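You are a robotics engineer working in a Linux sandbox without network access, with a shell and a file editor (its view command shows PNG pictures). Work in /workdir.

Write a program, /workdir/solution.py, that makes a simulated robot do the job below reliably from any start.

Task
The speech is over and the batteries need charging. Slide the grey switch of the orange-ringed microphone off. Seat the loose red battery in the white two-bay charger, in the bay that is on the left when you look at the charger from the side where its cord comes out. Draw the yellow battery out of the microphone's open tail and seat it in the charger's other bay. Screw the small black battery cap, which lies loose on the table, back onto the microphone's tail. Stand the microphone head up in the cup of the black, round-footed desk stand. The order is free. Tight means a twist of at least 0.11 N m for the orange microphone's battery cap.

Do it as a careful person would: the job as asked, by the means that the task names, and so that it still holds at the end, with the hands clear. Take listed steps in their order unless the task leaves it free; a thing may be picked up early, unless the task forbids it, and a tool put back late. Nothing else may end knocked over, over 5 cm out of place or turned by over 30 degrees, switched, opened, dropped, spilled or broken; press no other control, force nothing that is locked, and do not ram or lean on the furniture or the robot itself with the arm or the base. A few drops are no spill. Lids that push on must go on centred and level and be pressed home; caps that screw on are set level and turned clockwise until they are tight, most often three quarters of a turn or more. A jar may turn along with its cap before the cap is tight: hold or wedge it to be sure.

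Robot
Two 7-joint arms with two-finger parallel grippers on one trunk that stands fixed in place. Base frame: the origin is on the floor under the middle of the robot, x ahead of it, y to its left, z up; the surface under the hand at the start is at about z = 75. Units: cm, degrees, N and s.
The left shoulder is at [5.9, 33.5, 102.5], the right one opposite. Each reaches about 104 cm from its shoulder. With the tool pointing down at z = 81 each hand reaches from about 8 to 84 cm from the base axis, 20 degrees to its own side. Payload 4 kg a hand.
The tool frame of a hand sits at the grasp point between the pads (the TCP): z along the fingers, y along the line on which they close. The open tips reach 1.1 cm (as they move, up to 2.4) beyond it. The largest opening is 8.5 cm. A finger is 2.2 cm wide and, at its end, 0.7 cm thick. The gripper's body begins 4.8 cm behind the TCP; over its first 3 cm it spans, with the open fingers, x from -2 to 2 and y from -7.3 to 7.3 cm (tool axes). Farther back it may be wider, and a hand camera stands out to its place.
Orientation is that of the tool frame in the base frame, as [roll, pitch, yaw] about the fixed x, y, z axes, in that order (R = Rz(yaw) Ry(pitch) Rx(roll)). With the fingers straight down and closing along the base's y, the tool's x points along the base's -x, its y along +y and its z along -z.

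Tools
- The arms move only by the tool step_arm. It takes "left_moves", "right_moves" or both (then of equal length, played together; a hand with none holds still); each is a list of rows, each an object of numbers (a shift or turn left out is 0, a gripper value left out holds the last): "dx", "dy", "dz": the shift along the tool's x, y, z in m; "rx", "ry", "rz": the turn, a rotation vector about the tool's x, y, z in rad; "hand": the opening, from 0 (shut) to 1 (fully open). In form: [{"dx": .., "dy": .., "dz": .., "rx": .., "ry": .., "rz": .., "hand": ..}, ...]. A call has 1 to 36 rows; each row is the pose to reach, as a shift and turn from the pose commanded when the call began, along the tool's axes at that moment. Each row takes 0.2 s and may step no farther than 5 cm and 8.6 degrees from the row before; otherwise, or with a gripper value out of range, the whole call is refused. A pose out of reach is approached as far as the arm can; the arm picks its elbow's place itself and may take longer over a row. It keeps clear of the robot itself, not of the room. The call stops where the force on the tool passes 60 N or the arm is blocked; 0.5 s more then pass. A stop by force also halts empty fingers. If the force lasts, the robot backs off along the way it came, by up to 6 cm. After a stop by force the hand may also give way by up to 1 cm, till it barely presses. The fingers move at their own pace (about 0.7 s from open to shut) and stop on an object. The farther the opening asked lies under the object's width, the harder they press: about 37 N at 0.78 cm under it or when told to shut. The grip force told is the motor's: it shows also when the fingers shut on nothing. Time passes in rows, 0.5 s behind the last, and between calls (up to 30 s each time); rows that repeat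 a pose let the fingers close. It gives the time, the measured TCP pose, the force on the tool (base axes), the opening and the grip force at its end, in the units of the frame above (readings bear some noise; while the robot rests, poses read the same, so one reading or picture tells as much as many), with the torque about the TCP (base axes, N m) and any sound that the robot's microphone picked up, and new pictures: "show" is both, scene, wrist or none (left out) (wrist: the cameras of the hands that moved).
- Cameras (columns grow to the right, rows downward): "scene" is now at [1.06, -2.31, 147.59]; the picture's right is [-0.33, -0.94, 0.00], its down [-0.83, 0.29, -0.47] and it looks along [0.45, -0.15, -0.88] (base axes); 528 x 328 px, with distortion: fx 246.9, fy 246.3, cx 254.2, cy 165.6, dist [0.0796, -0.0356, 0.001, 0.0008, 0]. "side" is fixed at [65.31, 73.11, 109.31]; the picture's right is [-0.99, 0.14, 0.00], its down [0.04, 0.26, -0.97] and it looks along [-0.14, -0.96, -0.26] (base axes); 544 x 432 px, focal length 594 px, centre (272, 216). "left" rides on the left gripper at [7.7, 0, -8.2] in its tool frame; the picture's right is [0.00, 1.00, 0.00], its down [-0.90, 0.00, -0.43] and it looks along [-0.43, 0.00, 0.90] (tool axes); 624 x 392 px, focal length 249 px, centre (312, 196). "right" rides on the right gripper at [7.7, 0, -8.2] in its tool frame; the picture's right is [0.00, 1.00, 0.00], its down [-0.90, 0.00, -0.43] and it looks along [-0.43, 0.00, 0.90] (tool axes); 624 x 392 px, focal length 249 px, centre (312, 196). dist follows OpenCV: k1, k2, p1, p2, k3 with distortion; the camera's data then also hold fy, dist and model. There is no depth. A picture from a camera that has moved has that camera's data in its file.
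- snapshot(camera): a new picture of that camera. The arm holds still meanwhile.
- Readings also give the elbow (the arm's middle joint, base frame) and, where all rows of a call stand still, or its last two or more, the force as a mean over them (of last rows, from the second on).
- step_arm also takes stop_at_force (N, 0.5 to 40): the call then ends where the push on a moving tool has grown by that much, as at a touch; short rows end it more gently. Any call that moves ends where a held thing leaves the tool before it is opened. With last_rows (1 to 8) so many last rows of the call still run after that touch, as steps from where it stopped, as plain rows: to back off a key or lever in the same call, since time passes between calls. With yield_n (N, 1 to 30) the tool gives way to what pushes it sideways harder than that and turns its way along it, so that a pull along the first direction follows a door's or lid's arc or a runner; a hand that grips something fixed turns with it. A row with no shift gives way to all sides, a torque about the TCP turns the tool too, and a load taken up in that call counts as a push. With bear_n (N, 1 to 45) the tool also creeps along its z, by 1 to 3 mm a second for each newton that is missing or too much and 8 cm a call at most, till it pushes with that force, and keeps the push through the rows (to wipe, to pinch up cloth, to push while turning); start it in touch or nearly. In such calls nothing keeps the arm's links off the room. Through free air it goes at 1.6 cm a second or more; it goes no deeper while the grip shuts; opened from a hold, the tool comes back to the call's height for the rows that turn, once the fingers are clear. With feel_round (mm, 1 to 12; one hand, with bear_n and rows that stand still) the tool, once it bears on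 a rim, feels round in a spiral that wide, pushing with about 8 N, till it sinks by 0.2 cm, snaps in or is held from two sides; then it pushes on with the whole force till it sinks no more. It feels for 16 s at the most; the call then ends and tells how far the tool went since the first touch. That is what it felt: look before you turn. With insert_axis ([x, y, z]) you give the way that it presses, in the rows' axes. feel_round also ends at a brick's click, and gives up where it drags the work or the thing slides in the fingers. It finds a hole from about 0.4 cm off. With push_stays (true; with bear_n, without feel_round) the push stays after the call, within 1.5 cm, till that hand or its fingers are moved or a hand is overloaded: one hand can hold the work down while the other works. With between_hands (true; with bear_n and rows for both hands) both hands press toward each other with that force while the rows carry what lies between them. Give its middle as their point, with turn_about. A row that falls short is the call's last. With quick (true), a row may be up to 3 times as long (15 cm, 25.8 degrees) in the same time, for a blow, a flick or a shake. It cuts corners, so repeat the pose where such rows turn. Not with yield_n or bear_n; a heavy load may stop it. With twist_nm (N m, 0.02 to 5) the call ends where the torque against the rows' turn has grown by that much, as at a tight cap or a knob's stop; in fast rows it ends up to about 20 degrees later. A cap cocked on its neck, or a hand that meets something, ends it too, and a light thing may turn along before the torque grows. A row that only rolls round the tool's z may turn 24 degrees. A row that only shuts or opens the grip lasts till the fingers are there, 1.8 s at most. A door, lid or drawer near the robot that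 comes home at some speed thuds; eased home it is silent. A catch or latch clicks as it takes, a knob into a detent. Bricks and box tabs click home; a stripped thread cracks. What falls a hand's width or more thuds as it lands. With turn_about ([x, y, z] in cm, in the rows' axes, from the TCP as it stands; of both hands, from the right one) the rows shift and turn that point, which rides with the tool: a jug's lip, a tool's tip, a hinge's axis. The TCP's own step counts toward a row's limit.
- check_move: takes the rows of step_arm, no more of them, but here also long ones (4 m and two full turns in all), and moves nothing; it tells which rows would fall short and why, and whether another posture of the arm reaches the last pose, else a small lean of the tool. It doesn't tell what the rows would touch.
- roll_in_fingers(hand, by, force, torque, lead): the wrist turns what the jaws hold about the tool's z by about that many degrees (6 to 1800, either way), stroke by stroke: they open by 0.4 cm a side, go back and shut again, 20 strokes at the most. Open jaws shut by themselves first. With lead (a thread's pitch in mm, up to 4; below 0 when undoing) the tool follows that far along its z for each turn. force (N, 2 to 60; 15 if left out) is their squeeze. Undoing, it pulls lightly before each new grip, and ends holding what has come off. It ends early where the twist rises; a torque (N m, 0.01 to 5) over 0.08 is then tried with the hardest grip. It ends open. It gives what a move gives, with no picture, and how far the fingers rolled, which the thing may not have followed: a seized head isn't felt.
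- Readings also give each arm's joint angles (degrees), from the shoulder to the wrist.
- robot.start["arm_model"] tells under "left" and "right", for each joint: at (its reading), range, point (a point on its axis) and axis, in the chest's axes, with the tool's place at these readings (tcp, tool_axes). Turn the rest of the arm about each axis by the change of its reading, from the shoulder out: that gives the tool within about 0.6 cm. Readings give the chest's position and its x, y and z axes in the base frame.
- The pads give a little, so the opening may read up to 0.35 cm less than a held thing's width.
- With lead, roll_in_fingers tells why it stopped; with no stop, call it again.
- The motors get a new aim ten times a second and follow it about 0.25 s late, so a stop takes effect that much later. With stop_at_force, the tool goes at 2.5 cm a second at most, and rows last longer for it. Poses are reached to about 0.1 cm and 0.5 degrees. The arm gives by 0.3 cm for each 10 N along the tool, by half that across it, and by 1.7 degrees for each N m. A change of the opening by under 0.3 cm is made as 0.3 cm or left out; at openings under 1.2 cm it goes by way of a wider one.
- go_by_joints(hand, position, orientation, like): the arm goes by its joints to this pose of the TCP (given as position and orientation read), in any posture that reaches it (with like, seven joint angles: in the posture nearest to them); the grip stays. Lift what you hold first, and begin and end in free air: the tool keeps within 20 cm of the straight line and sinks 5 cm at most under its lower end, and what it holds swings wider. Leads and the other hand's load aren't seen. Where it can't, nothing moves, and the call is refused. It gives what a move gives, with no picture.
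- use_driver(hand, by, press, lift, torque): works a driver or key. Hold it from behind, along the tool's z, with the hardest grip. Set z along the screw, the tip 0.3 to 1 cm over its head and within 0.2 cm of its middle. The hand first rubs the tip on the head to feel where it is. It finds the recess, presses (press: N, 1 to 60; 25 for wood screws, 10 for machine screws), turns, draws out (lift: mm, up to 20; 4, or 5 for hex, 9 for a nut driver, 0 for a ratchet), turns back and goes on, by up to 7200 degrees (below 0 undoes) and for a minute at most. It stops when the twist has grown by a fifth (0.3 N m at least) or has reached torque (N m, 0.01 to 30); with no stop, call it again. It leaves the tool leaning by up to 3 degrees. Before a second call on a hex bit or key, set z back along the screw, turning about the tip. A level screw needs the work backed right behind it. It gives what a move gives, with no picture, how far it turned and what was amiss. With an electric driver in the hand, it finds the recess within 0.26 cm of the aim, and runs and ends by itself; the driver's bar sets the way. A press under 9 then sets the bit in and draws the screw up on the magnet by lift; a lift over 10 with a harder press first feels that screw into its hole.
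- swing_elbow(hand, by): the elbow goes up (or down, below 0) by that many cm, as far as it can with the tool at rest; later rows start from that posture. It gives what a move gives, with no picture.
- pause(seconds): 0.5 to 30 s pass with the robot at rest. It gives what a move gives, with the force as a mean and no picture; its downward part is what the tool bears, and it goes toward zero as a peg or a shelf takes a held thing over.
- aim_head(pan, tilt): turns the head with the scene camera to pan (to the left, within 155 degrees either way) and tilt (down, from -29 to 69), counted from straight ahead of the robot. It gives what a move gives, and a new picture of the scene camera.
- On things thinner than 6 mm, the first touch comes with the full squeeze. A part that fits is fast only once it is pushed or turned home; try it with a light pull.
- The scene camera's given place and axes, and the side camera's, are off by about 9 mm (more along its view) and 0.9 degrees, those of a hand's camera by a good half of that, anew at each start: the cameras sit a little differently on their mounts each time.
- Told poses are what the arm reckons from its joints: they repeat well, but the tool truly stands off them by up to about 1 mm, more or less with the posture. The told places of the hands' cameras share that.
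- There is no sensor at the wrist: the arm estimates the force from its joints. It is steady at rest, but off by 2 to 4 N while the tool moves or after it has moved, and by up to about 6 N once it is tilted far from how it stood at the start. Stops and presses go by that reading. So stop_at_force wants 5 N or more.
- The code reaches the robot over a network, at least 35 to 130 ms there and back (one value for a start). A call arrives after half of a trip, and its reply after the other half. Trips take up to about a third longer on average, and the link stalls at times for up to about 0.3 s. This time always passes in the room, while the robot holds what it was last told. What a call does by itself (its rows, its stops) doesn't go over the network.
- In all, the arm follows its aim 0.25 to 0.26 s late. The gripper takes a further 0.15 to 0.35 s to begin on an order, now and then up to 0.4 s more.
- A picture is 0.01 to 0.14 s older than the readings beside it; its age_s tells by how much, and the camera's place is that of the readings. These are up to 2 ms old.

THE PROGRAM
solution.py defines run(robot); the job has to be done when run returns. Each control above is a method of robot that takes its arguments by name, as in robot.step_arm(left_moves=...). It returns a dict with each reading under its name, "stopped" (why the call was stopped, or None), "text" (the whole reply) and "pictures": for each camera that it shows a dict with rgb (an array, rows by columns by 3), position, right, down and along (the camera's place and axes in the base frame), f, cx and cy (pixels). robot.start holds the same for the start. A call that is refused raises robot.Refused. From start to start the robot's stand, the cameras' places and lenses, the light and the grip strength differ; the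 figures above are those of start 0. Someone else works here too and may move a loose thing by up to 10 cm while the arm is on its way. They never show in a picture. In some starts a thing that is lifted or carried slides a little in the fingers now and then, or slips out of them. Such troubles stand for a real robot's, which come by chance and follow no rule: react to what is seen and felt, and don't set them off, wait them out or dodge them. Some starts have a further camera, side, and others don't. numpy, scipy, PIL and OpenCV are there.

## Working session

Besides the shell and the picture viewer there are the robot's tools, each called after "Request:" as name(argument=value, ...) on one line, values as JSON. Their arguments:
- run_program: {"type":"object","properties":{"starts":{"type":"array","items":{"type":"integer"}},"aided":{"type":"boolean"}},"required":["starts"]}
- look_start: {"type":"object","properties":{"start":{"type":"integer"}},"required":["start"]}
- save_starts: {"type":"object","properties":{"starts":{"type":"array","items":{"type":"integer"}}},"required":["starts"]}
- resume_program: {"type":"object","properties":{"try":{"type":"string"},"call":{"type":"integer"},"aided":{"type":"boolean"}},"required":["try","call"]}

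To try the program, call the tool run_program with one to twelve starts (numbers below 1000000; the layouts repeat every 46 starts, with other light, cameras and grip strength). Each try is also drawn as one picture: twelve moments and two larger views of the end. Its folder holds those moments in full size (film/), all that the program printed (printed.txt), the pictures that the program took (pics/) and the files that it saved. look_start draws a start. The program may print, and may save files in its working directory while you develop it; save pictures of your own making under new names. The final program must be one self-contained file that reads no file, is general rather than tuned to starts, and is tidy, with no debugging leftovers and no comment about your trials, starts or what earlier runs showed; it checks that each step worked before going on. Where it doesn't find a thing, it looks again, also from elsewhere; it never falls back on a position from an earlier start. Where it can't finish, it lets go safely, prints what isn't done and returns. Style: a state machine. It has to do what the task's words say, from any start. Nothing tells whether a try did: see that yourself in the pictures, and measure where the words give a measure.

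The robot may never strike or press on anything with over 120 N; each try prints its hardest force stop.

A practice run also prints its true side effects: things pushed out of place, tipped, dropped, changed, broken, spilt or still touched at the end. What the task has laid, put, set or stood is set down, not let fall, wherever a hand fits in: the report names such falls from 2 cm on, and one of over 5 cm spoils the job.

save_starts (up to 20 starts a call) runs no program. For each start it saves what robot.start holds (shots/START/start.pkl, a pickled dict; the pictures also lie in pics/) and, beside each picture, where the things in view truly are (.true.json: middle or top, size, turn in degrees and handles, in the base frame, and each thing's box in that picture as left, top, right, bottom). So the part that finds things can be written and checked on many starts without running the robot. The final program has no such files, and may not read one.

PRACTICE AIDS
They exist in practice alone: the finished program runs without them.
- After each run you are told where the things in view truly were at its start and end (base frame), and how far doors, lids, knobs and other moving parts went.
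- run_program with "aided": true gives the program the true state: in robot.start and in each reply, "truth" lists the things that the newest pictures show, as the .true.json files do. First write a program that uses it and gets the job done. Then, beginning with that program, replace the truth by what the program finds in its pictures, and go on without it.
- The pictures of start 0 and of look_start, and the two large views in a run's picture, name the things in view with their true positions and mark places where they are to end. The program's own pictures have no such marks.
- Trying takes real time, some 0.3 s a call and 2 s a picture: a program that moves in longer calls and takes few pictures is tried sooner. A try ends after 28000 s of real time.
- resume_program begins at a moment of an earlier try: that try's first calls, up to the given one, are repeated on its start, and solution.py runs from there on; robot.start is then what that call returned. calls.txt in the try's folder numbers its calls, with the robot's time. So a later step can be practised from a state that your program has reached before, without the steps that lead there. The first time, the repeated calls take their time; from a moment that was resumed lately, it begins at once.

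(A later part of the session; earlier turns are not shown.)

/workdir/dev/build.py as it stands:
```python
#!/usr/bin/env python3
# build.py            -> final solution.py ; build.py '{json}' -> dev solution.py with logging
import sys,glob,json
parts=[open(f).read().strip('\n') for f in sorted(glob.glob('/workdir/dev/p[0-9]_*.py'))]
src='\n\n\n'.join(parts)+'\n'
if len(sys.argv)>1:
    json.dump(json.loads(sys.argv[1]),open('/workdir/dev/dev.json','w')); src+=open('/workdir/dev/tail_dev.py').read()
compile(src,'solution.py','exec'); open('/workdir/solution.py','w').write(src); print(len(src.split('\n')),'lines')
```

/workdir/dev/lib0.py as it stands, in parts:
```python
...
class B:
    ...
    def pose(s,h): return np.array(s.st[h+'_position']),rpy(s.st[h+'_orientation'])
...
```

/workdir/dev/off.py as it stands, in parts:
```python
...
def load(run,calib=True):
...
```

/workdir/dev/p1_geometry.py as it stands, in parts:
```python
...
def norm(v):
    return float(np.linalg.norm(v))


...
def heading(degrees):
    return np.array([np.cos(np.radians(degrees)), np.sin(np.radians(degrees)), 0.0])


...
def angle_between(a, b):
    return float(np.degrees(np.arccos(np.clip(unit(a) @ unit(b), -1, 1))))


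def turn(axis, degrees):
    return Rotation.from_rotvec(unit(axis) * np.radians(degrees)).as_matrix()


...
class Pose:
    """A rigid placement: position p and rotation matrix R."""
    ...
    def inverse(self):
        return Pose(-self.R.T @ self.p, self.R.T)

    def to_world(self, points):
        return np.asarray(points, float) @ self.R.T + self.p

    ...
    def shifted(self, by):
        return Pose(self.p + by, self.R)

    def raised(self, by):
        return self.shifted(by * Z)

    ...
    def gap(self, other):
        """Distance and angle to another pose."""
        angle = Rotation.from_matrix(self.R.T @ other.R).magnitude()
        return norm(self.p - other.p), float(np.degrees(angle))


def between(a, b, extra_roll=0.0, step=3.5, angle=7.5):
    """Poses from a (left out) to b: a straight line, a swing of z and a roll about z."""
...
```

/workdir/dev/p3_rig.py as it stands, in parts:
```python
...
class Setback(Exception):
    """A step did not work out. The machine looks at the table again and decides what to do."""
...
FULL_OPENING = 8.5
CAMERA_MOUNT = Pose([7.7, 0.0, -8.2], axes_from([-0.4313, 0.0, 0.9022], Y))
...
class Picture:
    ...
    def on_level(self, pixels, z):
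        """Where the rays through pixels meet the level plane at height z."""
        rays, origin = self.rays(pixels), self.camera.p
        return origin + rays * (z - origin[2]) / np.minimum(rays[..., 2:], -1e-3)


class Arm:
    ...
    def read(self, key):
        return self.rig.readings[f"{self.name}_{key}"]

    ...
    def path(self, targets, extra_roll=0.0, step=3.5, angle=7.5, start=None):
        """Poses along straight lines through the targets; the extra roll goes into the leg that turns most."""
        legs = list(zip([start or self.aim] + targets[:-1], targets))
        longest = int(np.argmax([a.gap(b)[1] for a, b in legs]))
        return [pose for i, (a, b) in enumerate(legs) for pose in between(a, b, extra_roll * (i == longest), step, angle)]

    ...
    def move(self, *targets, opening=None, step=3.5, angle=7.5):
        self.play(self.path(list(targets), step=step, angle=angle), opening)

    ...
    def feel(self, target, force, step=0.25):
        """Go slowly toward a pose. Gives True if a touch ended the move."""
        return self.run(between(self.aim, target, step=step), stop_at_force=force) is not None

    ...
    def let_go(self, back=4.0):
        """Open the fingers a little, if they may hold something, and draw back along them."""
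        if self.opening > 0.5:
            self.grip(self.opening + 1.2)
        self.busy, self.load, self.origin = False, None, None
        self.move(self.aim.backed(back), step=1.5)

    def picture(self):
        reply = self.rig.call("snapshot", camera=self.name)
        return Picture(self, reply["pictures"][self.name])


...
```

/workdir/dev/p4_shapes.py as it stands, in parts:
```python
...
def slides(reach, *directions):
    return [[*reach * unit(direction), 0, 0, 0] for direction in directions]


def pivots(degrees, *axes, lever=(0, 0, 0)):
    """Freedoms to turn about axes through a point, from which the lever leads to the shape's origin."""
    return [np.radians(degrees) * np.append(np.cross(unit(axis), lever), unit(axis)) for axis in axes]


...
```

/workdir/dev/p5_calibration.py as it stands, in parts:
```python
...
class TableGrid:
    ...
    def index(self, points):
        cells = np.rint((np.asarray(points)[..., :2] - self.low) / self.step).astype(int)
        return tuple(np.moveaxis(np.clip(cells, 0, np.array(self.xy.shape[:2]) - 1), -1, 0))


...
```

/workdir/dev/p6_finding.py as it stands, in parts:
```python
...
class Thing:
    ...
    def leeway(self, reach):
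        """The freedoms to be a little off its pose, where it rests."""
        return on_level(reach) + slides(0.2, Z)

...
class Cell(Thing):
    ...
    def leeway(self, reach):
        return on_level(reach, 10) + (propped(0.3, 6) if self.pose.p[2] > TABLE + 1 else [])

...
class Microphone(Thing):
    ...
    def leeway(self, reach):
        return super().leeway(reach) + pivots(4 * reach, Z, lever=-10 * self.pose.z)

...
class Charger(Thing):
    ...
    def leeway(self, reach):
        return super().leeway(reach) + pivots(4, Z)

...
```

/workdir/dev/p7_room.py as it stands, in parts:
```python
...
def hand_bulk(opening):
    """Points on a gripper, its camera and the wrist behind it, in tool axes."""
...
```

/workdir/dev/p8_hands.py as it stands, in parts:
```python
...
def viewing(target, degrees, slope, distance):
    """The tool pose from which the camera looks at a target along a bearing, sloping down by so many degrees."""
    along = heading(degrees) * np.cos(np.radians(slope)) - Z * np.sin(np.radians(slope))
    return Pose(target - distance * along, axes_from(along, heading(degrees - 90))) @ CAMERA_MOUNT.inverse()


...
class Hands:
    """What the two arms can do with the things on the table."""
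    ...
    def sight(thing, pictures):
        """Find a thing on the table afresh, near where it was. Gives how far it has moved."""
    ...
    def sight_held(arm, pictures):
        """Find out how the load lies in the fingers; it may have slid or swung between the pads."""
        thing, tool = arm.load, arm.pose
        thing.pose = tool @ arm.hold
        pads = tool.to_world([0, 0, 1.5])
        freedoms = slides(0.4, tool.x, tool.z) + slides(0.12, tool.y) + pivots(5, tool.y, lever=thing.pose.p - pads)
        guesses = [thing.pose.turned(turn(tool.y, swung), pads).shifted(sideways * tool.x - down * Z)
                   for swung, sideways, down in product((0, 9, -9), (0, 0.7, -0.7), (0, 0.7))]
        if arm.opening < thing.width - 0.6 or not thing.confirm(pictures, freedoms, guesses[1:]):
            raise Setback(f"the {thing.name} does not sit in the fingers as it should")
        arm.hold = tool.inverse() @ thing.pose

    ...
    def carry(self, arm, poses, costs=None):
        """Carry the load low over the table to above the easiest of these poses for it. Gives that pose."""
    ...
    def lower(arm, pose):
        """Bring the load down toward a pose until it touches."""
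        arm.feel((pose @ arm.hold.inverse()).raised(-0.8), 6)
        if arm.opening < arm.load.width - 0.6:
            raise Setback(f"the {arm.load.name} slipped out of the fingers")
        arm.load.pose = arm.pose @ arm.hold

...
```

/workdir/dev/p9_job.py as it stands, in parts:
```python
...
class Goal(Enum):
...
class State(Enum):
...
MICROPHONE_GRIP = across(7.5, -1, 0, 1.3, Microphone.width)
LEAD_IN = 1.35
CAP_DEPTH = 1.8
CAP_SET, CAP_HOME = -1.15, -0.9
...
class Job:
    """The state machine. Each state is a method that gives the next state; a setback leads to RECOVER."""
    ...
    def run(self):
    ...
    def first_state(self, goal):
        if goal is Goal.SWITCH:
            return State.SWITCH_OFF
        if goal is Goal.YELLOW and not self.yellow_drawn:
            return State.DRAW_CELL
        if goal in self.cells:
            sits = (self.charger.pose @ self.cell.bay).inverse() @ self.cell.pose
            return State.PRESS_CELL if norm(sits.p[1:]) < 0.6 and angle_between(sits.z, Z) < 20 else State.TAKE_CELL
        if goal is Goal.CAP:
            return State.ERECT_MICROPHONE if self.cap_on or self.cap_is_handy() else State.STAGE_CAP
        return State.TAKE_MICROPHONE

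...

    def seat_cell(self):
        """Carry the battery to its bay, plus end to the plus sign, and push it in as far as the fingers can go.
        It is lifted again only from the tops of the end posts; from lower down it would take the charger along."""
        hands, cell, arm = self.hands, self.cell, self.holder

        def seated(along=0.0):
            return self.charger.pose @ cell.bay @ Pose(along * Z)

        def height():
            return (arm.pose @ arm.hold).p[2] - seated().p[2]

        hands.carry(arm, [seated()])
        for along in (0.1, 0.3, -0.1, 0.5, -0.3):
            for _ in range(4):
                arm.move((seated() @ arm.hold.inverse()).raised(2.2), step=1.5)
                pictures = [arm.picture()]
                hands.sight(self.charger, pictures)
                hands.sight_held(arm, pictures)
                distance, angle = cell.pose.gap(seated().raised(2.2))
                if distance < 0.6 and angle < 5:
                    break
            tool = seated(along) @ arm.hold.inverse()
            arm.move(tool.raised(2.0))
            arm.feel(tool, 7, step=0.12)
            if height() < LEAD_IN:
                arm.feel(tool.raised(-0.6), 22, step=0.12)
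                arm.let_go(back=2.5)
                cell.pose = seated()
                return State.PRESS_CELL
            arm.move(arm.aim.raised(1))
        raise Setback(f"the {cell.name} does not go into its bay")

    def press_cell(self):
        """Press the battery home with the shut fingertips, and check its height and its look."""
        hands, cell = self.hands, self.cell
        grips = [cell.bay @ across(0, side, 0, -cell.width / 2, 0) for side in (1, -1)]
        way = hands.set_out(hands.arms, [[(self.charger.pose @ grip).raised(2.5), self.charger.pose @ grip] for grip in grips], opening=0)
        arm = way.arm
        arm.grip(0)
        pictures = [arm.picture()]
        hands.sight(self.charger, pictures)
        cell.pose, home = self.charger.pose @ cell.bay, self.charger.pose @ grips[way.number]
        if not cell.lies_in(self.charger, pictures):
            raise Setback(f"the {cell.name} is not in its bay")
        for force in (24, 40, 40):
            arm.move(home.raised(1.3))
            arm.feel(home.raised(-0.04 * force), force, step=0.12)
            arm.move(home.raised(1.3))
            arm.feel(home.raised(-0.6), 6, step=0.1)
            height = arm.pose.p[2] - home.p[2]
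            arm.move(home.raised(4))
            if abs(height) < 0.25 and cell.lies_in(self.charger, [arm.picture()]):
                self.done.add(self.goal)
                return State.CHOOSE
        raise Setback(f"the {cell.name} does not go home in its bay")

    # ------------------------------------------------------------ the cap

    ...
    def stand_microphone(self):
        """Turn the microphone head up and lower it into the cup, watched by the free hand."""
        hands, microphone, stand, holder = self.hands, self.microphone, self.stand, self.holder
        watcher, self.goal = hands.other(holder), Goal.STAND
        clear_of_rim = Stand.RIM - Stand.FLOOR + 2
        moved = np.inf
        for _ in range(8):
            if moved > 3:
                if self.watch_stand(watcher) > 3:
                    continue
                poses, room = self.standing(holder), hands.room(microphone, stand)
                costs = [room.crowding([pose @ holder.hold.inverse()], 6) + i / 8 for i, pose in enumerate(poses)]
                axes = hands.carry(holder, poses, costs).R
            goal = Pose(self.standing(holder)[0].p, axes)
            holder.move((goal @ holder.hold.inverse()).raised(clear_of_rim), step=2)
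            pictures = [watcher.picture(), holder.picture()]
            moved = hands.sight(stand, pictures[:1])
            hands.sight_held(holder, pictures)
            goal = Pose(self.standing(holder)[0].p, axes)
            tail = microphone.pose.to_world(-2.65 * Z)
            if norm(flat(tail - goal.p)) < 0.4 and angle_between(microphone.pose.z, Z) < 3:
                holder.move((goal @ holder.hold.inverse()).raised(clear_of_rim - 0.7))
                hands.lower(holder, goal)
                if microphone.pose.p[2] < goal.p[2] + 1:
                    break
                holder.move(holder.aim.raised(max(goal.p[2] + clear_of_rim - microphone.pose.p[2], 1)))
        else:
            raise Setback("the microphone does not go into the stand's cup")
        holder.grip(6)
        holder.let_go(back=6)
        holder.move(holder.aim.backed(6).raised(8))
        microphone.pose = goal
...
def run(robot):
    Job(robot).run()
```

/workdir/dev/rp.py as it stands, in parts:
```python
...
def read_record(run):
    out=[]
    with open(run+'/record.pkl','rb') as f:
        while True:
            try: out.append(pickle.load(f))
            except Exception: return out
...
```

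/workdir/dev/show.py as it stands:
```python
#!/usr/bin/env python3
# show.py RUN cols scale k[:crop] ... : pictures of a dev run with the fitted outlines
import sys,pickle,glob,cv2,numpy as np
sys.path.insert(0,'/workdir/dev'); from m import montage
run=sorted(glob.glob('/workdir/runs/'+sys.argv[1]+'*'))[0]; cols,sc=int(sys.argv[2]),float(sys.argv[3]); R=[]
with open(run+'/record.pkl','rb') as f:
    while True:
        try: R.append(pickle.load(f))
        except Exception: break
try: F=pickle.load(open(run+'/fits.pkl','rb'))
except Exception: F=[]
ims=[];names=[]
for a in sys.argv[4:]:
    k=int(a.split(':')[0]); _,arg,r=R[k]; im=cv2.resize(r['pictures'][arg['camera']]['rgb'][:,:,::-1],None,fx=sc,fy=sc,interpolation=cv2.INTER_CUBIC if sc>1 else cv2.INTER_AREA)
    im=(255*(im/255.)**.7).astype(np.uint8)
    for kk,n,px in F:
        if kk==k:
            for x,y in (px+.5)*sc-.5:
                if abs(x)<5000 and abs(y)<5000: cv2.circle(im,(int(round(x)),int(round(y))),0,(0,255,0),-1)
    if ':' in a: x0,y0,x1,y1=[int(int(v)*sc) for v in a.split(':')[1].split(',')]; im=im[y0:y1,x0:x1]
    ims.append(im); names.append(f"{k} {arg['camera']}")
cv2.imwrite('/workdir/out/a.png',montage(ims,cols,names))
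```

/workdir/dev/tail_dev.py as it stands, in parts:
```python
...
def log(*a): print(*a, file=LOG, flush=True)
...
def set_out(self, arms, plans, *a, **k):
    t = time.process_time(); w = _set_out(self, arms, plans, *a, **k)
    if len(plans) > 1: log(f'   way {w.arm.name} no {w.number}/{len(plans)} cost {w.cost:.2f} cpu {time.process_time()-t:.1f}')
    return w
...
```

```bash
cd /workdir/dev; awk '/=== draw_cell/{f=1} f&&/=== seat_cell/{g=1} g' ../runs/026_start5/log.txt | sed '/=== recover/,$d' | grep -v go_b | sed 's/ q=\[.*\]//; s/stopped in row.*/TOUCH/' | cut -c1-150 | head -48; echo; awk '/=== draw_cell/{f=1} f&&/=== seat_cell/{g=1} g' ../runs/026_start7/log.txt | sed '/=== recover/,$d' | grep -v go_b | sed 's/ q=\[.*\]//; s/stopped in row.*/TOUCH/' | cut -c1-150 | head -36
```

```text
=== seat_cell (call 123, cpu 18)
#125 t=229 step L [59.67, 1.07, 80.76] [-180, 0, -92] F=[0.9, -0.8, -1.8] w=1.39 
#126 t=232 step L [43.2, 6.42, 82.31] [-180, 0, -180] F=[1.2, -1.6, -2.6] w=1.39 
#127 t=233 step L [43.12, 6.38, 81.33] [-180, 0, -180] F=[0.9, -0.3, -0.1] w=1.39 
   TRUTH rgeable cell [43.0, 6.4, 79.5] -90.0 90
   confirm(True,[0.05 0.22]) charger pics [128] score 0.32 p=[43.14  8.98 74.84] z=[0. 0. 1.] x=[-1.  0.  0.]
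   confirm(True,[0.16 0.79]) yellow battery pics [128] score 0.25 p=[42.96  6.32 79.56] z=[-1.   -0.   -0.02] x=[-0.02 -0.    1.  ]
   hold left p=[0.16 0.02 1.76] z=[1.   0.   0.02] 
#129 t=234 step L [43.28, 6.4, 81.04] [-180, -1, 180] F=[-0.2, -0.2, 0.0] w=1.39 
#130 t=236 step stop=7 L [43.22, 6.29, 80.5] [-180, -1, 180] F=[0.4, 0.7, -1.8] w=1.39 TOUCH
#131 t=237 step L [43.2, 6.37, 81.56] [-180, -1, 180] F=[0.2, 0.5, -3.2] w=1.39 
#132 t=238 step L [43.31, 6.27, 81.3] [-180, -1, 180] F=[-1.3, 0.9, -2.4] w=1.39 
   TRUTH rgeable cell [43.1, 6.3, 79.5] -92.0 89
   confirm(True,[0.01 0.04]) charger pics [133] score 0.33 p=[43.14  8.98 74.82] z=[0. 0. 1.] x=[-1.  0.  0.]
   confirm(True,[0.09 0.88]) yellow battery pics [133] score 0.29 p=[43.17  6.22 79.46] z=[-1.    0.   -0.01] x=[-0.01  0.    1.  ]
   hold left p=[0.1  0.03 1.83] z=[1.   0.   0.03] 
#134 t=239 step L [42.9, 6.28, 81.21] [-180, -2, 180] F=[0.9, -0.4, -1.9] w=1.39 
#135 t=241 step stop=7 L [42.98, 6.3, 80.54] [-180, -2, 180] F=[0.5, -0.5, 1.1] w=1.39 TOUCH
#136 t=242 step L [42.97, 6.3, 81.55] [-180, -2, 180] F=[-0.2, -1.0, -2.5] w=1.39 
#137 t=243 step L [43.31, 6.27, 81.4] [-180, -2, 180] F=[-1.7, -0.7, -0.2] w=1.39 
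   TRUTH rgeable cell [43.1, 6.2, 79.6] -93.0 88
   confirm(True,[0.02 0.09]) charger pics [138] score 0.33 p=[43.15  8.99 74.84] z=[0. 0. 1.] x=[-1.  0.  0.]
   confirm(True,[0.01 0.29]) yellow battery pics [138] score 0.29 p=[43.16  6.22 79.56] z=[-1.  0.  0.] x=[ 0. -0.  1.]
   hold left p=[0.1  0.02 1.84] z=[1.   0.   0.03] 
#139 t=244 step L [43.4, 6.31, 81.19] [-180, -2, 180] F=[-0.3, -1.9, 0.6] w=1.39 
#140 t=246 step stop=7 L [43.34, 6.3, 80.64] [180, -1, 180] F=[1.0, -0.1, 2.9] w=1.39 TOUCH
#141 t=247 step L [43.34, 6.31, 81.63] [180, -1, 180] F=[0.6, -0.6, -3.0] w=1.39 
#142 t=248 step L [43.24, 6.33, 81.38] [180, -1, 180] F=[1.4, -0.6, -2.5] w=1.39 
   TRUTH rgeable cell [43.1, 6.3, 79.6] -93.0 89
   confirm(True,[0.01 0.06]) charger pics [143] score 0.31 p=[43.14  8.99 74.85] z=[0. 0. 1.] x=[-1.  0.  0.]
   confirm(True,[0.03 0.33]) yellow battery pics [143] score 0.29 p=[43.12  6.27 79.52] z=[-1.    0.   -0.01] x=[-0.01 -0.    1.  ]
   hold left p=[0.08 0.02 1.86] z=[1.   0.   0.03] 
#144 t=249 step L [42.75, 6.37, 81.3] [-180, -2, 180] F=[2.3, 0.3, -2.1] w=1.39 
#145 t=252 step stop=7 L [42.75, 6.29, 80.54] [-180, -2, 180] F=[0.1, -1.8, -1.4] w=1.39 TOUCH
#146 t=256 step stop=22 L [42.83, 6.21, 79.76] [-180, -2, 180] F=[0.7, -0.7, -1.6] w=1.39 TOUCH
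#147 t=257 step L [42.77, 6.34, 79.73] [-180, -2, 180] F=[1.4, -1.4, -2.9] w=2.61 
#148 t=258 step L [42.81, 6.38, 82.25] [-180, -2, 180] F=[1.4, -0.4, -0.6] w=2.61 
=== press_cell (call 148, cpu 20)
#150 t=259 step L [43.15, 6.32, 82.97] [180, 0, 180] F=[1.7, -2.3, -3.5] w=0.0 
   way left no 0/2 cost -0.22 cpu 0.0
#151 t=260 step L [43.15, 6.32, 82.97] [180, 0, 180] F=[1.8, -2.3, -3.5] w=0.0 
   TRUTH rgeable cell [42.6, 6.3, 78.2] -119.0 74
   confirm(True,[0.03 0.04]) charger pics [152] score 0.39 p=[43.15  9.   74.83] z=[0. 0. 1.] x=[-1.  0.  0.]
#153 t=261 step L [43.08, 6.31, 81.7] [180, 0, 180] F=[0.8, -2.9, -0.5] w=0.0 
#154 t=265 step stop=24 L [43.19, 6.25, 81.46] [-180, 0, 180] F=[3.2, -1.0, 0.9] w=0.0 TOUCH
#155 t=266 step L [43.09, 6.34, 81.66] [180, 0, 180] F=[3.6, -0.4, 0.3] w=0.0 
#156 t=268 step stop=6 L [43.15, 6.27, 81.49] [180, 0, 180] F=[2.1, -2.6, 0.2] w=0.0 TOUCH
#157 t=269 step L [43.13, 6.33, 84.26] [180, 0, 180] F=[0.4, -0.9, -1.4] w=0.0 

=== seat_cell (call 116, cpu 18)
#118 t=221 step L [69.74, 1.21, 80.77] [180, 0, -92] F=[2.9, -0.2, -0.3] w=1.39 
#119 t=224 step L [53.04, 6.43, 82.47] [180, 0, 180] F=[0.4, -0.7, -1.4] w=1.39 
#120 t=225 step L [53.03, 6.39, 81.47] [180, 0, 180] F=[0.2, -0.3, -0.5] w=1.39 
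   TRUTH rgeable cell [53.0, 6.4, 79.6] -90.0 90
   confirm(True,[0.12 0.12]) charger pics [121] score 0.40 p=[53.07  8.94 74.88] z=[0. 0. 1.] x=[-1.  0.  0.]
   confirm(True,[0.15 0.97]) yellow battery pics [121] score 0.31 p=[52.92  6.34 79.72] z=[-1.    0.    0.02] x=[0.02 0.   1.  ]
   hold left p=[ 0.12 -0.    1.76] z=[ 1.    0.   -0.02] 
#122 t=226 step L [53.01, 6.27, 81.15] [180, 1, 180] F=[0.0, 0.0, 0.8] w=1.39 
#123 t=229 step stop=7 L [53.09, 6.23, 80.46] [180, 1, -180] F=[1.4, -0.5, -0.5] w=1.39 TOUCH
#124 t=233 step stop=22 L [53.11, 6.25, 79.76] [-180, 1, -180] F=[-0.5, -0.2, 0.4] w=1.39 TOUCH
#125 t=234 step L [53.12, 6.25, 79.75] [-180, 1, -180] F=[0.0, 0.0, 0.4] w=2.61 
#126 t=235 step L [53.07, 6.33, 82.22] [-180, 1, -180] F=[-0.6, 0.1, 0.2] w=2.61 
=== press_cell (call 126, cpu 18)
#128 t=236 step L [53.16, 6.3, 82.9] [-180, 0, -180] F=[0.8, -0.5, -0.6] w=0.0 
   way left no 0/2 cost -0.20 cpu 0.0
#129 t=237 step L [53.17, 6.3, 82.92] [-180, 0, -180] F=[0.7, -0.5, -0.6] w=0.0 
   TRUTH rgeable cell [53.1, 11.5, 77.5] 90.0 90
   TRUTH rgeable cell [53.1, 6.3, 78.1] -65.0 104
   TRUTH cell charger [53.1, 9.0, 76.5] 90.0 0
   confirm(True,[0.08 0.03]) charger pics [130] score 0.41 p=[53.11  8.88 74.87] z=[0. 0. 1.] x=[-1.  0.  0.]
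#131 t=238 step L [53.18, 6.2, 81.71] [-180, 0, -180] F=[0.9, -0.5, 1.0] w=0.0 
#132 t=242 step stop=24 L [53.25, 6.13, 81.49] [-180, 0, -180] F=[0.1, -0.5, 1.4] w=0.0 TOUCH
#133 t=243 step L [53.19, 6.23, 81.71] [-180, 0, 180] F=[0.9, -1.3, 0.9] w=0.0 
#134 t=245 step stop=6 L [53.2, 6.19, 81.49] [-180, 0, 180] F=[0.1, -0.5, 2.4] w=0.0 TOUCH
#135 t=246 step L [53.13, 6.25, 84.38] [-180, 0, 180] F=[0.9, -0.2, 0.0] w=0.0 
#136 t=246 step L [53.19, 6.18, 81.77] [-180, 0, 180] F=[0.2, 0.0, 0.7] w=0.0 
#137 t=251 step stop=40 L [53.42, 6.03, 81.41] [-180, 1, 180] F=[-9.7, 3.9, 36.4] w=0.0 
#138 t=252 step stop=40 L [53.43, 6.01, 81.4] [180, 2, -180] F=[-10.4, 4.9, 42.9] w=0.0 
#139 t=253 step L [53.21, 6.2, 81.75] [180, 0, 180] F=[1.6, 2.2, 0.5] w=0.0 
#140 t=255 step stop=6 L [53.23, 6.17, 81.41] [180, 0, 180] F=[2.7, 1.6, 1.7] w=0.0 TOUCH
#141 t=256 step L [53.17, 6.2, 84.44] [180, 0, 180] F=[1.7, -1.2, -1.0] w=0.0 
#142 t=257 step L [53.19, 6.21, 81.68] [180, 0, 180] F=[-0.6, -0.4, -1.5] w=0.0 
#143 t=262 step stop=40 L [53.27, 6.03, 81.33] [-180, 1, 180] F=[-8.0, 4.1, 34.4] w=0.0 
#144 t=263 step stop=40 L [53.3, 6.0, 81.32] [180, 1, 180] F=[-10.3, 5.8, 41.2] w=0.0 
#145 t=264 step L [53.18, 6.19, 81.73] [-180, 0, 180] F=[-1.2, -1.3, 0.5] w=0.0 
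```

```bash
cd /workdir/dev; awk '/=== draw_cell/{f=1} f&&/=== seat_cell/{g=1} g' ../runs/026_start6/log.txt | sed '/=== recover/,$d' | grep 'stop=\|hold\|TRUTH\|charger' | sed 's/ q=\[.*\]//; s/stopped in row.*/TOUCH/' | cut -c1-130 | head -30; ./lg 026_start6 "=== stand_mic" 150 60 | sed '/=== recover/,$d' | head -34
```

```text
   TRUTH rgeable cell [48.1, 1.2, 79.5] 90.0 90
   confirm(True,[0.11 0.08]) charger pics [123] score 0.35 p=[48.    3.98 74.85] z=[0. 0. 1.] x=[-1.  0.  0.]
   hold right p=[0.09 0.03 1.76] z=[-1.    0.    0.02] 
#125 t=234 step stop=7 R [47.89, 1.24, 80.64] [180, 1, 0] F=[-0.1, 0.5, 0.9] w=1.4 TOUCH
   TRUTH rgeable cell [47.9, 1.3, 79.4] 93.0 89
   confirm(True,[0.38 0.08]) charger pics [128] score 0.35 p=[48.38  3.96 74.85] z=[0. 0. 1.] x=[-1.  0.  0.]
   hold right p=[0.09 0.01 1.74] z=[-1.   -0.    0.01] 
#130 t=239 step stop=7 R [48.1, 1.3, 80.51] [180, 1, 0] F=[0.0, 0.7, 0.6] w=1.4 TOUCH
   TRUTH rgeable cell [48.3, 1.3, 79.4] 96.0 87
   confirm(True,[0.04 0.15]) charger pics [133] score 0.36 p=[48.41  3.94 74.84] z=[0. 0. 1.] x=[-1. -0.  0.]
   hold right p=[0.17 0.03 1.63] z=[-1.  0. -0.] 
#135 t=244 step stop=7 R [48.43, 1.33, 80.76] [-180, -1, 0] F=[-0.3, -0.1, 0.9] w=1.4 TOUCH
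   TRUTH rgeable cell [48.2, 1.3, 79.3] 94.0 88
   confirm(True,[0.04 0.12]) charger pics [138] score 0.35 p=[48.39  3.97 74.84] z=[0. 0. 1.] x=[-1.  0.  0.]
   hold right p=[0.15 0.02 1.64] z=[-1.  0. -0.] 
#140 t=249 step stop=7 R [47.83, 1.33, 80.58] [-180, 0, 0] F=[1.1, -0.1, -0.4] w=1.4 TOUCH
   confirm(True,[0.04 0.02]) charger pics [143] score 0.36 p=[48.43  3.96 74.86] z=[0. 0. 1.] x=[-1.  0.  0.]
   hold right p=[0.14 0.02 1.66] z=[-1.   -0.   -0.01] 
#145 t=253 step stop=7 R [48.66, 1.3, 80.73] [-180, -1, 0] F=[0.2, -0.5, 1.0] w=1.4 TOUCH
=== stand_microphone (call 279, cpu 41)
#282 t=533 step L [75.41, 19.47, 95.04] [180, -61, -55] F=[0.0, 3.1, -2.1] w=8.53 
   way left no 1/8 cost 0.13 cpu 0.1
   confirm(True,[0.24 0.  ]) desk stand pics [283] score 0.49 p=[82.11  9.81 74.79] z=[0. 0. 1.] x=[1. 0. 0.]
#285 t=536 step R [46.88, -7.39, 96.56] [-180, -75, 96] F=[1.6, -2.5, 0.7] w=3.53 
#286 t=541 step R [69.4, 3.1, 95.84] [-96, 25, -20] F=[0.2, -2.8, -0.1] w=3.49 
#287 t=544 step R [81.7, 8.8, 95.48] [40, 89, 100] F=[0.4, -2.7, 0.8] w=3.49 
#288 t=545 step R [81.71, 8.76, 96.31] [36, 89, 96] F=[0.7, -2.6, 0.6] w=3.49 
   TRUTH d microphone [82.3, 9.8, 99.7] 33.0 178
   TRUTH  battery cap [82.1, 9.5, 88.6] -27.0 178
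   TRUTH d microphone [82.3, 9.8, 99.6] 33.0 178
   confirm(True,[0.02 0.  ]) desk stand pics [289] score 0.47 p=[82.1   9.81 74.8 ] z=[0. 0. 1.] x=[1. 0. 0.]
   confirm(True,[0.55 1.97]) microphone pics [289, 290] score 0.18 p=[82.1   9.56 89.45] z=[0.02 0.02 1.  ] x=[-0.51 -0.86  0.03]
   hold right p=[ 6.85 -0.02  0.85] z=[-1.   -0.    0.04] SLID microphone [0.55 1.97]
#291 t=547 step R [81.59, 8.69, 94.98] [5, 88, 64] F=[-0.5, -2.8, 0.8] w=3.49 
#292 t=549 step stop=6 R [81.62, 8.78, 93.93] [1, 87, 61] F=[0.5, -3.3, 2.8] w=3.49 TOUCH
#293 t=551 step R [81.6, 8.67, 95.83] [6, 88, 65] F=[-0.8, -2.7, 0.3] w=3.49 
#294 t=552 step R [81.6, 8.67, 95.81] [6, 88, 65] F=[-0.9, -2.6, 0.3] w=3.49 
   TRUTH d microphone [82.2, 9.6, 99.2] 33.0 180
   TRUTH  battery cap [82.1, 9.5, 88.2] -27.0 180
   TRUTH e desk stand [82.0, 10.0, 79.8] 180.0 0
   confirm(True,[0.03 0.  ]) desk stand pics [295] score 0.47 p=[82.13  9.83 74.8 ] z=[0. 0. 1.] x=[1. 0. 0.]
   confirm(True,[0.02 0.12]) microphone pics [295, 296] score 0.18 p=[82.1   9.66 89.  ] z=[ 0. -0.  1.] x=[-0.51 -0.86 -0.  ]
   hold right p=[ 6.83 -0.01  0.84] z=[-1.   -0.    0.04] 
#297 t=554 step R [81.6, 8.68, 95.06] [5, 88, 64] F=[-0.1, -3.2, 0.5] w=3.49 
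#298 t=556 step stop=6 R [81.6, 8.68, 93.89] [3, 87, 63] F=[0.2, -2.2, 3.1] w=3.49 TOUCH
#299 t=558 step R [81.69, 8.7, 95.92] [6, 88, 65] F=[0.1, -2.6, -0.5] w=3.49 
#300 t=560 step R [81.67, 8.7, 95.79] [6, 88, 65] F=[0.0, -2.6, -0.5] w=3.49 
   TRUTH  battery cap [82.2, 9.5, 88.2] -27.0 180
   TRUTH  battery cap [82.2, 9.5, 88.1] -27.0 180
   confirm(True,[0.03 0.  ]) desk stand pics [301] score 0.46 p=[82.13  9.82 74.78] z=[0. 0. 1.] x=[1. 0. 0.]
   confirm(True,[0.03 0.24]) microphone pics [301, 302] score 0.18 p=[82.16  9.67 88.97] z=[0.01 0.   1.  ] x=[-0.51 -0.86  0.  ]
   hold right p=[ 6.84 -0.01  0.81] z=[-1.   -0.    0.05] 
#303 t=562 step R [81.58, 8.74, 95.1] [9, 87, 68] F=[0.1, -2.5, -0.1] w=3.49 
```

```bash
cd /workdir/dev; cat > bays.py <<'E'
exec(open('/workdir/dev/rp.py').read())
import re
rows=[]
for d in sorted(glob.glob('/workdir/runs/0*')):
    if not os.path.exists(d+'/record.pkl') or int(os.path.basename(d)[:3])<int(sys.argv[1]): continue
    R=read_record(d); last=None
    for k,x in enumerate(R):
        if not k or not isinstance(x[2],dict): continue
        c,a,r=x
        if c=='snapshot' and r.get('truth'):
            h=a['camera']; p=np.array(r[h+'_position'])
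            cells=[t for t in r['truth'] if t['name']=='rechargeable cell' and np.linalg.norm(np.array(t['centre'])-p)<3]
            bays=[t for t in r['truth'] if 'charger bay' in t['name']]
            if cells and bays and 1.2<r[h+'_grip_width']<1.6:
                bay=min(bays,key=lambda t:abs(t.get('centre',t.get('top'))[1]-p[1])); b=np.array(bay.get('centre',bay.get('top')))
                last=(h,np.array(cells[0]['centre'])-p,b,cells[0]['tilt'],r[h+'_orientation'])
        if c=='step_arm' and a.get('stop_at_force') in (6,7) and last and 1.2<r[last[0]+'_grip_width']<1.6:
            h,off,b,tilt,o=last; p=np.array(r[h+'_position']); e=p+off-b; last=None
            rows.append((e[0],e[1],e[2]-0.7,os.path.basename(d),k,h[0],tilt,r[h+'_orientation'][1]-o[1]))
for r in sorted(rows): print('dx %5.2f dy %5.2f h %4.2f %s #%d %s tilt %d%+.1f'%r)
E
python3 bays.py 19
```

```text
Traceback (most recent call last):
  File "/workdir/dev/bays.py", line 11, in <module>
    h=a['camera']; p=np.array(r[h+'_position'])
                              ~^^^^^^^^^^^^^^^
KeyError: 'left_position'
```

```bash
cd /workdir/dev; sed -i "s/        c,a,r=x$/        c,a,r=x; S.update(r); tr=r.get('truth'); r=dict(S,truth=tr)/; s/R=read_record(d); last=None/R=read_record(d); last=None; S={}/" bays.py; python3 bays.py 19
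```

```text
dx -0.39 dy -0.14 h 1.26 026_start5 #145 l tilt 89-0.7
dx -0.23 dy -0.07 h 1.24 026_start5 #135 l tilt 89-0.4
dx -0.23 dy  0.03 h 1.24 026_start6 #140 r tilt 88-0.1
dx -0.19 dy -0.06 h 1.21 026_start6 #125 r tilt 90+1.0
dx -0.14 dy -0.01 h 0.68 024_start4 #129 l tilt 85+4.4
dx -0.05 dy  0.00 h 1.22 023_start4 #128 l tilt 88-1.0
dx -0.03 dy  0.07 h 1.10 026_start9 #128 l tilt 90-2.8
dx -0.02 dy -0.04 h 0.77 026_start5 #73 l tilt 90-1.4
dx -0.02 dy  0.02 h 1.06 026_start6 #130 r tilt 89+0.0
dx -0.01 dy -0.02 h 0.54 026_start6 #66 l tilt 90-0.5
dx  0.00 dy -0.01 h 1.24 026_start10 #123 l tilt 90-2.0
dx  0.01 dy -0.09 h 0.72 023_start2 #76 l tilt 88+0.1
dx  0.01 dy -0.08 h 1.13 023_start2 #71 l tilt 90-1.8
dx  0.03 dy -0.08 h 0.76 022_start0 #71 l tilt 89+0.2
dx  0.05 dy -0.03 h 0.43 026_start8 #74 l tilt 90-1.5
dx  0.05 dy  0.06 h 0.83 026_start7 #66 l tilt 90+0.1
dx  0.06 dy  0.00 h 0.45 023_start1 #130 r tilt 90+1.8
dx  0.06 dy  0.02 h 0.73 026_start9 #71 l tilt 90-0.9
dx  0.06 dy -0.06 h 1.09 026_start7 #123 l tilt 90+1.4
dx  0.06 dy -0.01 h 0.81 020_start0 #77 l tilt 89-0.6
dx  0.08 dy -0.14 h 0.76 023_start1 #71 l tilt 89+0.1
dx  0.08 dy -0.06 h 1.03 024_start4 #123 l tilt 90-3.1
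dx  0.08 dy -0.05 h 0.63 022_start0 #133 l tilt 89-0.9
dx  0.10 dy -0.09 h 1.17 026_start5 #130 l tilt 90-0.6
dx  0.10 dy -0.05 h 0.51 023_start2 #133 l tilt 90-1.4
dx  0.11 dy  0.00 h 0.72 023_start4 #66 l tilt 90-2.2
dx  0.11 dy  0.00 h 0.72 024_start4 #66 l tilt 90-2.2
dx  0.11 dy  0.00 h 0.72 025_start4 #66 l tilt 90-2.2
dx  0.11 dy  0.07 h 1.20 023_start2 #66 l tilt 90+0.2
dx  0.11 dy -0.02 h 0.87 026_start10 #66 l tilt 90-0.8
dx  0.11 dy  0.05 h 0.52 026_start6 #197 r tilt 90+1.3
dx  0.12 dy  0.07 h 0.84 023_start3 #123 l tilt 90-2.0
dx  0.12 dy -0.05 h 0.57 023_start4 #133 l tilt 87-0.4
dx  0.12 dy -0.04 h 1.18 020_start0 #72 l tilt 90-0.2
dx  0.12 dy -0.01 h 0.48 026_start8 #131 l tilt 90-2.2
dx  0.13 dy -0.17 h 1.34 026_start5 #140 l tilt 88+0.2
dx  0.13 dy -0.07 h 0.78 019_start0 #66 l tilt 90-1.4
dx  0.14 dy -0.04 h 0.81 023_start3 #66 l tilt 90-1.8
dx  0.16 dy -0.07 h 1.25 022_start0 #66 l tilt 90-0.9
dx  0.16 dy  0.06 h 1.21 023_start4 #123 l tilt 90-1.4
dx  0.20 dy -0.12 h 1.25 023_start1 #66 l tilt 90-1.2
dx  0.21 dy -0.02 h 0.52 020_start0 #130 l tilt 90-1.5
dx  0.24 dy -0.14 h 1.29 022_start0 #128 l tilt 90-0.4
dx  0.34 dy  0.12 h 1.40 026_start6 #135 r tilt 87-1.4
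dx  0.49 dy  0.02 h 1.31 026_start6 #145 r tilt 88-0.9
dx  0.56 dy -0.25 h -0.46 024_start4 #135 l tilt 90+0.7
```

```bash
cd /workdir/dev; cat > patch/peek.py <<'E'
_take = Job.take_cell
def take_cell(self):
    if self.goal is Goal.RED: return _take(self)
    hands = self.hands
    t = self.charger.pose.to_world([0, 2.7, 2.4])
    for deg, slope, dist in ((90, 50, 13), (90, 62, 13.5), (45, 55, 13.5)):
        w = hands.set_out([hands.rig.right], [[viewing(t, deg, slope, dist)]], opening=FULL_OPENING)
        p = w.arm.picture(); log('PIC', p.k, w.arm.pose.p)
    raise SystemError
Job.take_cell = take_cell
E
grep -n "=== take_cell" ../runs/023_start4/log.txt; python3 - <<'E'
exec(open('/workdir/dev/rp.py').read())
for slope,d in ((15,13),(25,13),(35,13),(50,13),(62,13.5)):
    v=viewing(np.array([48,6.3,77.4]),90,slope,d); print(slope,v.p,v.to_world(hand_bulk(8.5))[:,2].min())
    cam=v@CAMERA_MOUNT; f=Pose(cam.p,cam.R@turn(Z,180))@CAMERA_MOUNT.inverse(); print('  flipped',f.p,f.z,f.to_world(hand_bulk(8.5))[:,2].min())
E
```

```text
61:=== take_cell (call 51, cpu 17)
127:=== take_cell (call 108, cpu 20)
15 [48.    3.21 74.7 ] 64.3996253393521
  flipped [48.    4.98 81.28] [ 0.    0.76 -0.65] 78.65987273695282
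25 [48.    2.79 75.27] 70.2756283971309
  flipped [48.    5.67 81.45] [ 0.    0.64 -0.77] 79.90396306135335
35 [48.    2.48 75.91] 72.92028714435126
  flipped [48.    6.39 81.5 ] [ 0.    0.49 -0.87] 80.00039191386738
50 [48.    2.22 76.96] 75.4972053432329
  flipped [48.    7.45 81.34] [ 0.    0.25 -0.97] 79.9966283552748
62 [48.    1.98 78.25] 76.71411196785516
  flipped [48.    8.01 81.46] [ 0.    0.04 -1.  ] 80.30726113752443
```

```bash
cd /workdir/dev; cat > patch/peek.py <<'E'
_take = Job.take_cell
def take_cell(self):
    if self.goal is Goal.RED: return _take(self)
    hands = self.hands
    t = self.charger.pose.to_world([0, 2.7, 2.4])
    for deg, slope, dist in ((90, 12, 13), (90, 8, 11.5)):
        cam = viewing(t, deg, slope, dist) @ CAMERA_MOUNT
        w = hands.set_out([hands.rig.right], [[Pose(cam.p, cam.R @ turn(Z, 180)) @ CAMERA_MOUNT.inverse()]], opening=FULL_OPENING)
        p = w.arm.picture(); log('PIC', p.k, w.arm.pose.p)
    raise SystemError
Job.take_cell = take_cell
E
./build.py '{"setbacks":0,"truth":["cell"],"resume":["023_start4",108],"patch":["peek.py"]}'
```

```text
1929 lines
```

Request:
resume_program(try="023_start4", call=108)

```text
start 4: the program ran to its end; ended at 253 s after 10 calls; force stops 0; side effects: none; picture: runs/027_start4/film.png
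truly, at the start (base frame, cm): orange microphone switch middle [65.0, -16.9, 79.3], slid to 1.0 (shut 0.0, open 1.0); rechargeable cell middle [60.4, 7.5, 75.7], turned -170.0 degrees; right charger bay top [48.0, 11.7, 76.8], turned 90.0 degrees; rechargeable cell middle [65.0, -7.0, 76.6], turned -90.0 degrees; left charger bay top [48.0, 6.3, 76.8], turned 90.0 degrees; orange-ringed microphone middle [65.0, -16.3, 77.1], turned -90.0 degrees; cup of the desk stand top [82.0, 15.0, 77.0], turned 180.0 degrees; timer plug middle [30.0, -15.0, 79.2], turned 180.0 degrees; reset key middle [46.0, -36.2, 80.8], slid to -0.0 (shut 0.0, open 0.2); timer cord middle [34.0, -24.9, 76.5]; charger plug middle [30.0, -5.0, 79.2], turned 180.0 degrees; start and stop key middle [46.0, -40.8, 80.8], slid to -0.0 (shut 0.0, open 0.2); cell charger middle [48.0, 9.0, 76.5], turned 90.0 degrees; timer power switch middle [50.9, -36.6, 77.5], slid to 0.0 (shut 0.0, open 1.2); charger cord middle [33.2, 11.3, 76.5]; pen pot middle [32.0, 32.0, 79.9], turned 180.0 degrees
truly, at the end (base frame, cm): rechargeable cell middle [48.1, 11.6, 77.5], turned 91.0 degrees; right charger bay top [48.0, 11.7, 76.8], turned 90.0 degrees; rechargeable cell middle [64.6, 1.0, 75.7], turned -2.0 degrees; left charger bay top [48.0, 6.3, 76.8], turned 90.0 degrees; orange-ringed microphone middle [64.2, -16.3, 77.1], turned -9.0 degrees; cup of the desk stand top [82.0, 15.0, 77.0], turned 180.0 degrees; cell charger middle [48.0, 9.0, 76.5], turned 90.0 degrees; charger cord middle [33.2, 11.4, 76.5]; charger plug middle [30.0, -5.0, 79.2], turned 180.0 degrees; applause cassette middle [53.2, 26.0, 75.6], turned -90.0 degrees; ballot box lid middle [35.1, 50.0, 89.5], turned to -0.0 degrees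 (shut 0.0, open 105.0); rubber stamp middle [66.0, 20.0, 78.8], turned -90.0 degrees; timer plug middle [30.0, -15.0, 79.2], turned 180.0 degrees; orange microphone's battery cap middle [75.0, -2.0, 76.8], turned 180.0 degrees; ballot box middle [35.0, 50.0, 82.0], turned 90.0 degrees; pen pot middle [32.0, 32.0, 79.9], turned 180.0 degrees
truly, parts that move: orange microphone switch slides from 0 (shut) to 10 (open) mm: 10 at the start, -0 to 10 on the way, -0 at the end; reset key slides from 0 (shut) to 2 (open) mm: -0 at the start, -0 to -0 on the way, -0 at the end; start and stop key slides from 0 (shut) to 2 (open) mm: -0 at the start, -0 to -0 on the way, -0 at the end; timer power switch slides from 0 (shut) to 12 (open) mm: 0 at the start, 0 to 0 on the way, 0 at the end; speech length dial turns from 0 (shut) to 180 (open) degrees: 0 at the start, 0 to 0 on the way, 0 at the end; ink pad lid turns from 0 (shut) to 175 (open) degrees: 175 at the start, 175 to 175 on the way, 175 at the end; ballot box lid turns from 0 (shut) to 105 (open) degrees: -0 at the start, -0 to -0 on the way, -0 at the end
STOPPED at setback
```

```bash
cd /workdir/dev; ls ../runs | tail -1; grep -h 'PIC\|Error\|!!!' ../runs/027*/log.txt; K=$(grep -h PIC ../runs/027*/log.txt | awk '{print $2}' | tail -1); ./show.py 027 1 5 $K:200,140,430,260
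```

```text
027_start4
PIC 115 [48.04  4.73 81.07]
PIC 118 [48.03  6.   80.78]
```

View /workdir/out/a.png

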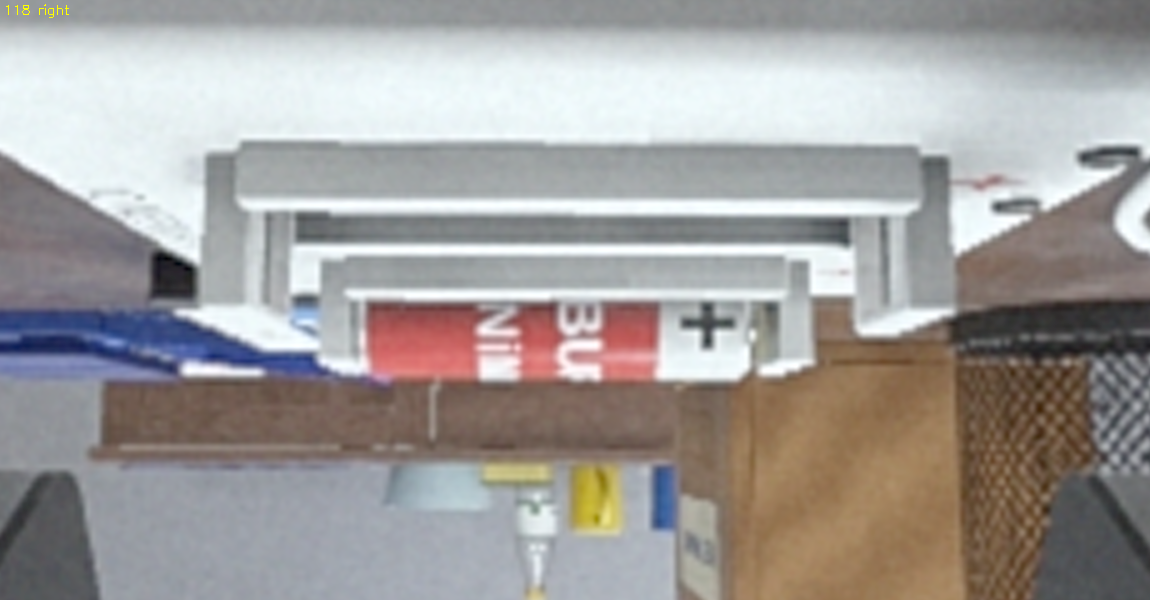

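```bash
cd /workdir/dev; python3 - <<'E'
p='p9_job.py'; s=open(p).read()
a=s.index("    def seat_cell(self):"); b=s.index("    def press_cell(self):")
s=s[:a]+'''    def seat_cell(self):
        """Carry the battery to its bay, plus end to the plus sign. Dip its minus end in, slide that against its post,
        swing it level and push it in as far as the fingers can go."""
        hands, cell, arm = self.hands, self.cell, self.holder

        def holding(along, height, tilt):
            return self.charger.pose @ cell.bay @ Pose([height, 0, along], turn(Y, tilt)) @ arm.hold.inverse()

        def plus_end():
            return ((self.charger.pose @ cell.bay).inverse() @ arm.pose @ arm.hold).to_world(2.5 * Z)[0]

        hands.carry(arm, [self.charger.pose @ cell.bay])
        for _ in range(6):
            above = holding(0, 2.2, 0)
            arm.move(above, step=1.5)
            pictures = [arm.picture()]
            hands.sight(self.charger, pictures)
            hands.sight_held(arm, pictures)
            distance, angle = above.gap(holding(0, 2.2, 0))
            if distance > 0.6 or angle > 5:
                continue
            arm.move(holding(0.45, 2.0, 10))
            arm.feel(holding(0.45, 0.4, 10), 6, step=0.1)
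            post = plus_end()
            if post < POST_HEIGHT + 0.4:
                arm.move(holding(0.45, post - 0.23, 10))
                arm.feel([holding(-0.15, post - 0.23, 10), holding(-0.3, post - 0.67, 0)], 9, step=0.06)
                if plus_end() < post - 0.15:
                    arm.feel(holding(-0.3, -0.6, 0), 22, step=0.12)
                    arm.let_go(back=2.5)
                    cell.pose = self.charger.pose @ cell.bay
                    return State.PRESS_CELL
            arm.move(arm.aim.raised(1.2))
        raise Setback(f"the {cell.name} does not go into its bay")

'''+s[b:]
s=s.replace("LEAD_IN = 1.35\n","POST_HEIGHT = 1.25\n")
s=s.replace("norm(sits.p[1:]) < 0.6 and angle_between(sits.z, Z) < 20","norm(sits.p[1:]) < 0.4 and angle_between(sits.z, Z) < 8")
s=s.replace('''                self.done.add(self.goal)
                return State.CHOOSE
        raise Setback(f"the {cell.name} does not go home''','''                self.done.add(self.goal)
                return State.CHOOSE
            if height > 0.7:
                break
        raise Setback(f"the {cell.name} does not go home''')
# stand: offsets after a miss
s=s.replace('''        moved = np.inf
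        for _ in range(8):''','''        moved, offsets = np.inf, [np.zeros(3)] + [0.35 * heading(a) for a in (0, 180, 60, 240, 120, 300)]
        for _ in range(12):''')
s=s.replace('''                holder.move((goal @ holder.hold.inverse()).raised(clear_of_rim - 0.7))
                hands.lower(holder, goal)
''','''                offsets.append(offsets.pop(0))
                holder.move((goal @ holder.hold.inverse()).raised(clear_of_rim - 0.7).shifted(offsets[-1]))
                hands.lower(holder, goal.shifted(offsets[-1]))
''')
open(p,'w').write(s)
p='p3_rig.py'; s=open(p).read()
s=s.replace('''        """Go slowly toward a pose. Gives True if a touch ended the move."""
        return self.run(between(self.aim, target, step=step), stop_at_force=force) is not None''','''        """Go slowly toward a pose, or through a list of them. Gives True if a touch ended the move."""
        poses = self.path(target if isinstance(target, list) else [target], step=step, angle=12 * step)
        return self.run(poses, stop_at_force=force) is not None''')
open(p,'w').write(s)
p='p8_hands.py'; s=open(p).read()
s=s.replace('''        """Find out how the load lies in the fingers; it may have slid or swung between the pads."""
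        thing, tool = arm.load, arm.pose
''','''        """Find out how the load lies in the fingers; it may have slid or swung between the pads.
        The next moves count from where the tool truly is, which makes up for its lag behind the aim."""
        thing = arm.load
        tool = arm.aim = arm.pose
''')
open(p,'w').write(s)
p='p6_finding.py'; s=open(p).read()
s=s.replace("return on_level(reach) + slides(0.2, Z)","return on_level(reach)")
s=s.replace("return super().leeway(reach) + pivots(4 * reach, Z, lever=-10 * self.pose.z)","return on_level(reach) + slides(0.2, Z) + pivots(4 * reach, Z, lever=-10 * self.pose.z)")
s=s.replace("return super().leeway(reach) + pivots(4, Z)","return on_level(reach, 4)")
open(p,'w').write(s)
E
cat > patch/bay.py <<'E'
# the charger is taken to lie off by DEV['err'] along the bay
_sight2 = Hands.sight
def sight2(thing, pictures):
    d = _sight2(thing, pictures)
    if thing.name == 'charger' and pictures[0].arm.load and pictures[0].arm.load.name.startswith('yellow'):
        thing.pose = thing.pose.shifted(DEV['err'][0] * thing.pose.x + DEV['err'][1] * thing.pose.y)
    return d
Hands.sight = staticmethod(sight2)
# the replayed part uses the recorded code
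_old = {}
exec(open('/workdir/dev/patch/old_seat.py').read(), globals(), _old)
_new = Job.seat_cell
Job.seat_cell = lambda self: (_old['seat_cell'] if self.goal is Goal.RED else _new)(self)
E
cat > patch/old_seat.py <<'E'
def seat_cell(self):
    hands, cell, arm = self.hands, self.cell, self.holder
    seated = lambda along=0.0: self.charger.pose @ cell.bay @ Pose(along * Z)
    hands.carry(arm, [seated()])
    arm.move((seated() @ arm.hold.inverse()).raised(2.2), step=1.5)
    pictures = [arm.picture()]
    hands.sight(self.charger, pictures); hands.sight_held(arm, pictures)
    tool = seated(0) @ arm.hold.inverse()
    arm.move(tool.raised(2.0)); arm.feel(tool, 7, step=0.12); arm.feel(tool.raised(-0.6), 22, step=0.12)
    arm.let_go(back=2.5); cell.pose = seated()
    return State.PRESS_CELL
E
./build.py '{"setbacks":0,"truth":["cell"],"resume":["023_start4",120],"patch":["bay.py"],"err":[0.15,0],"stop":"stage_cap"}'
```

```text
1938 lines
```

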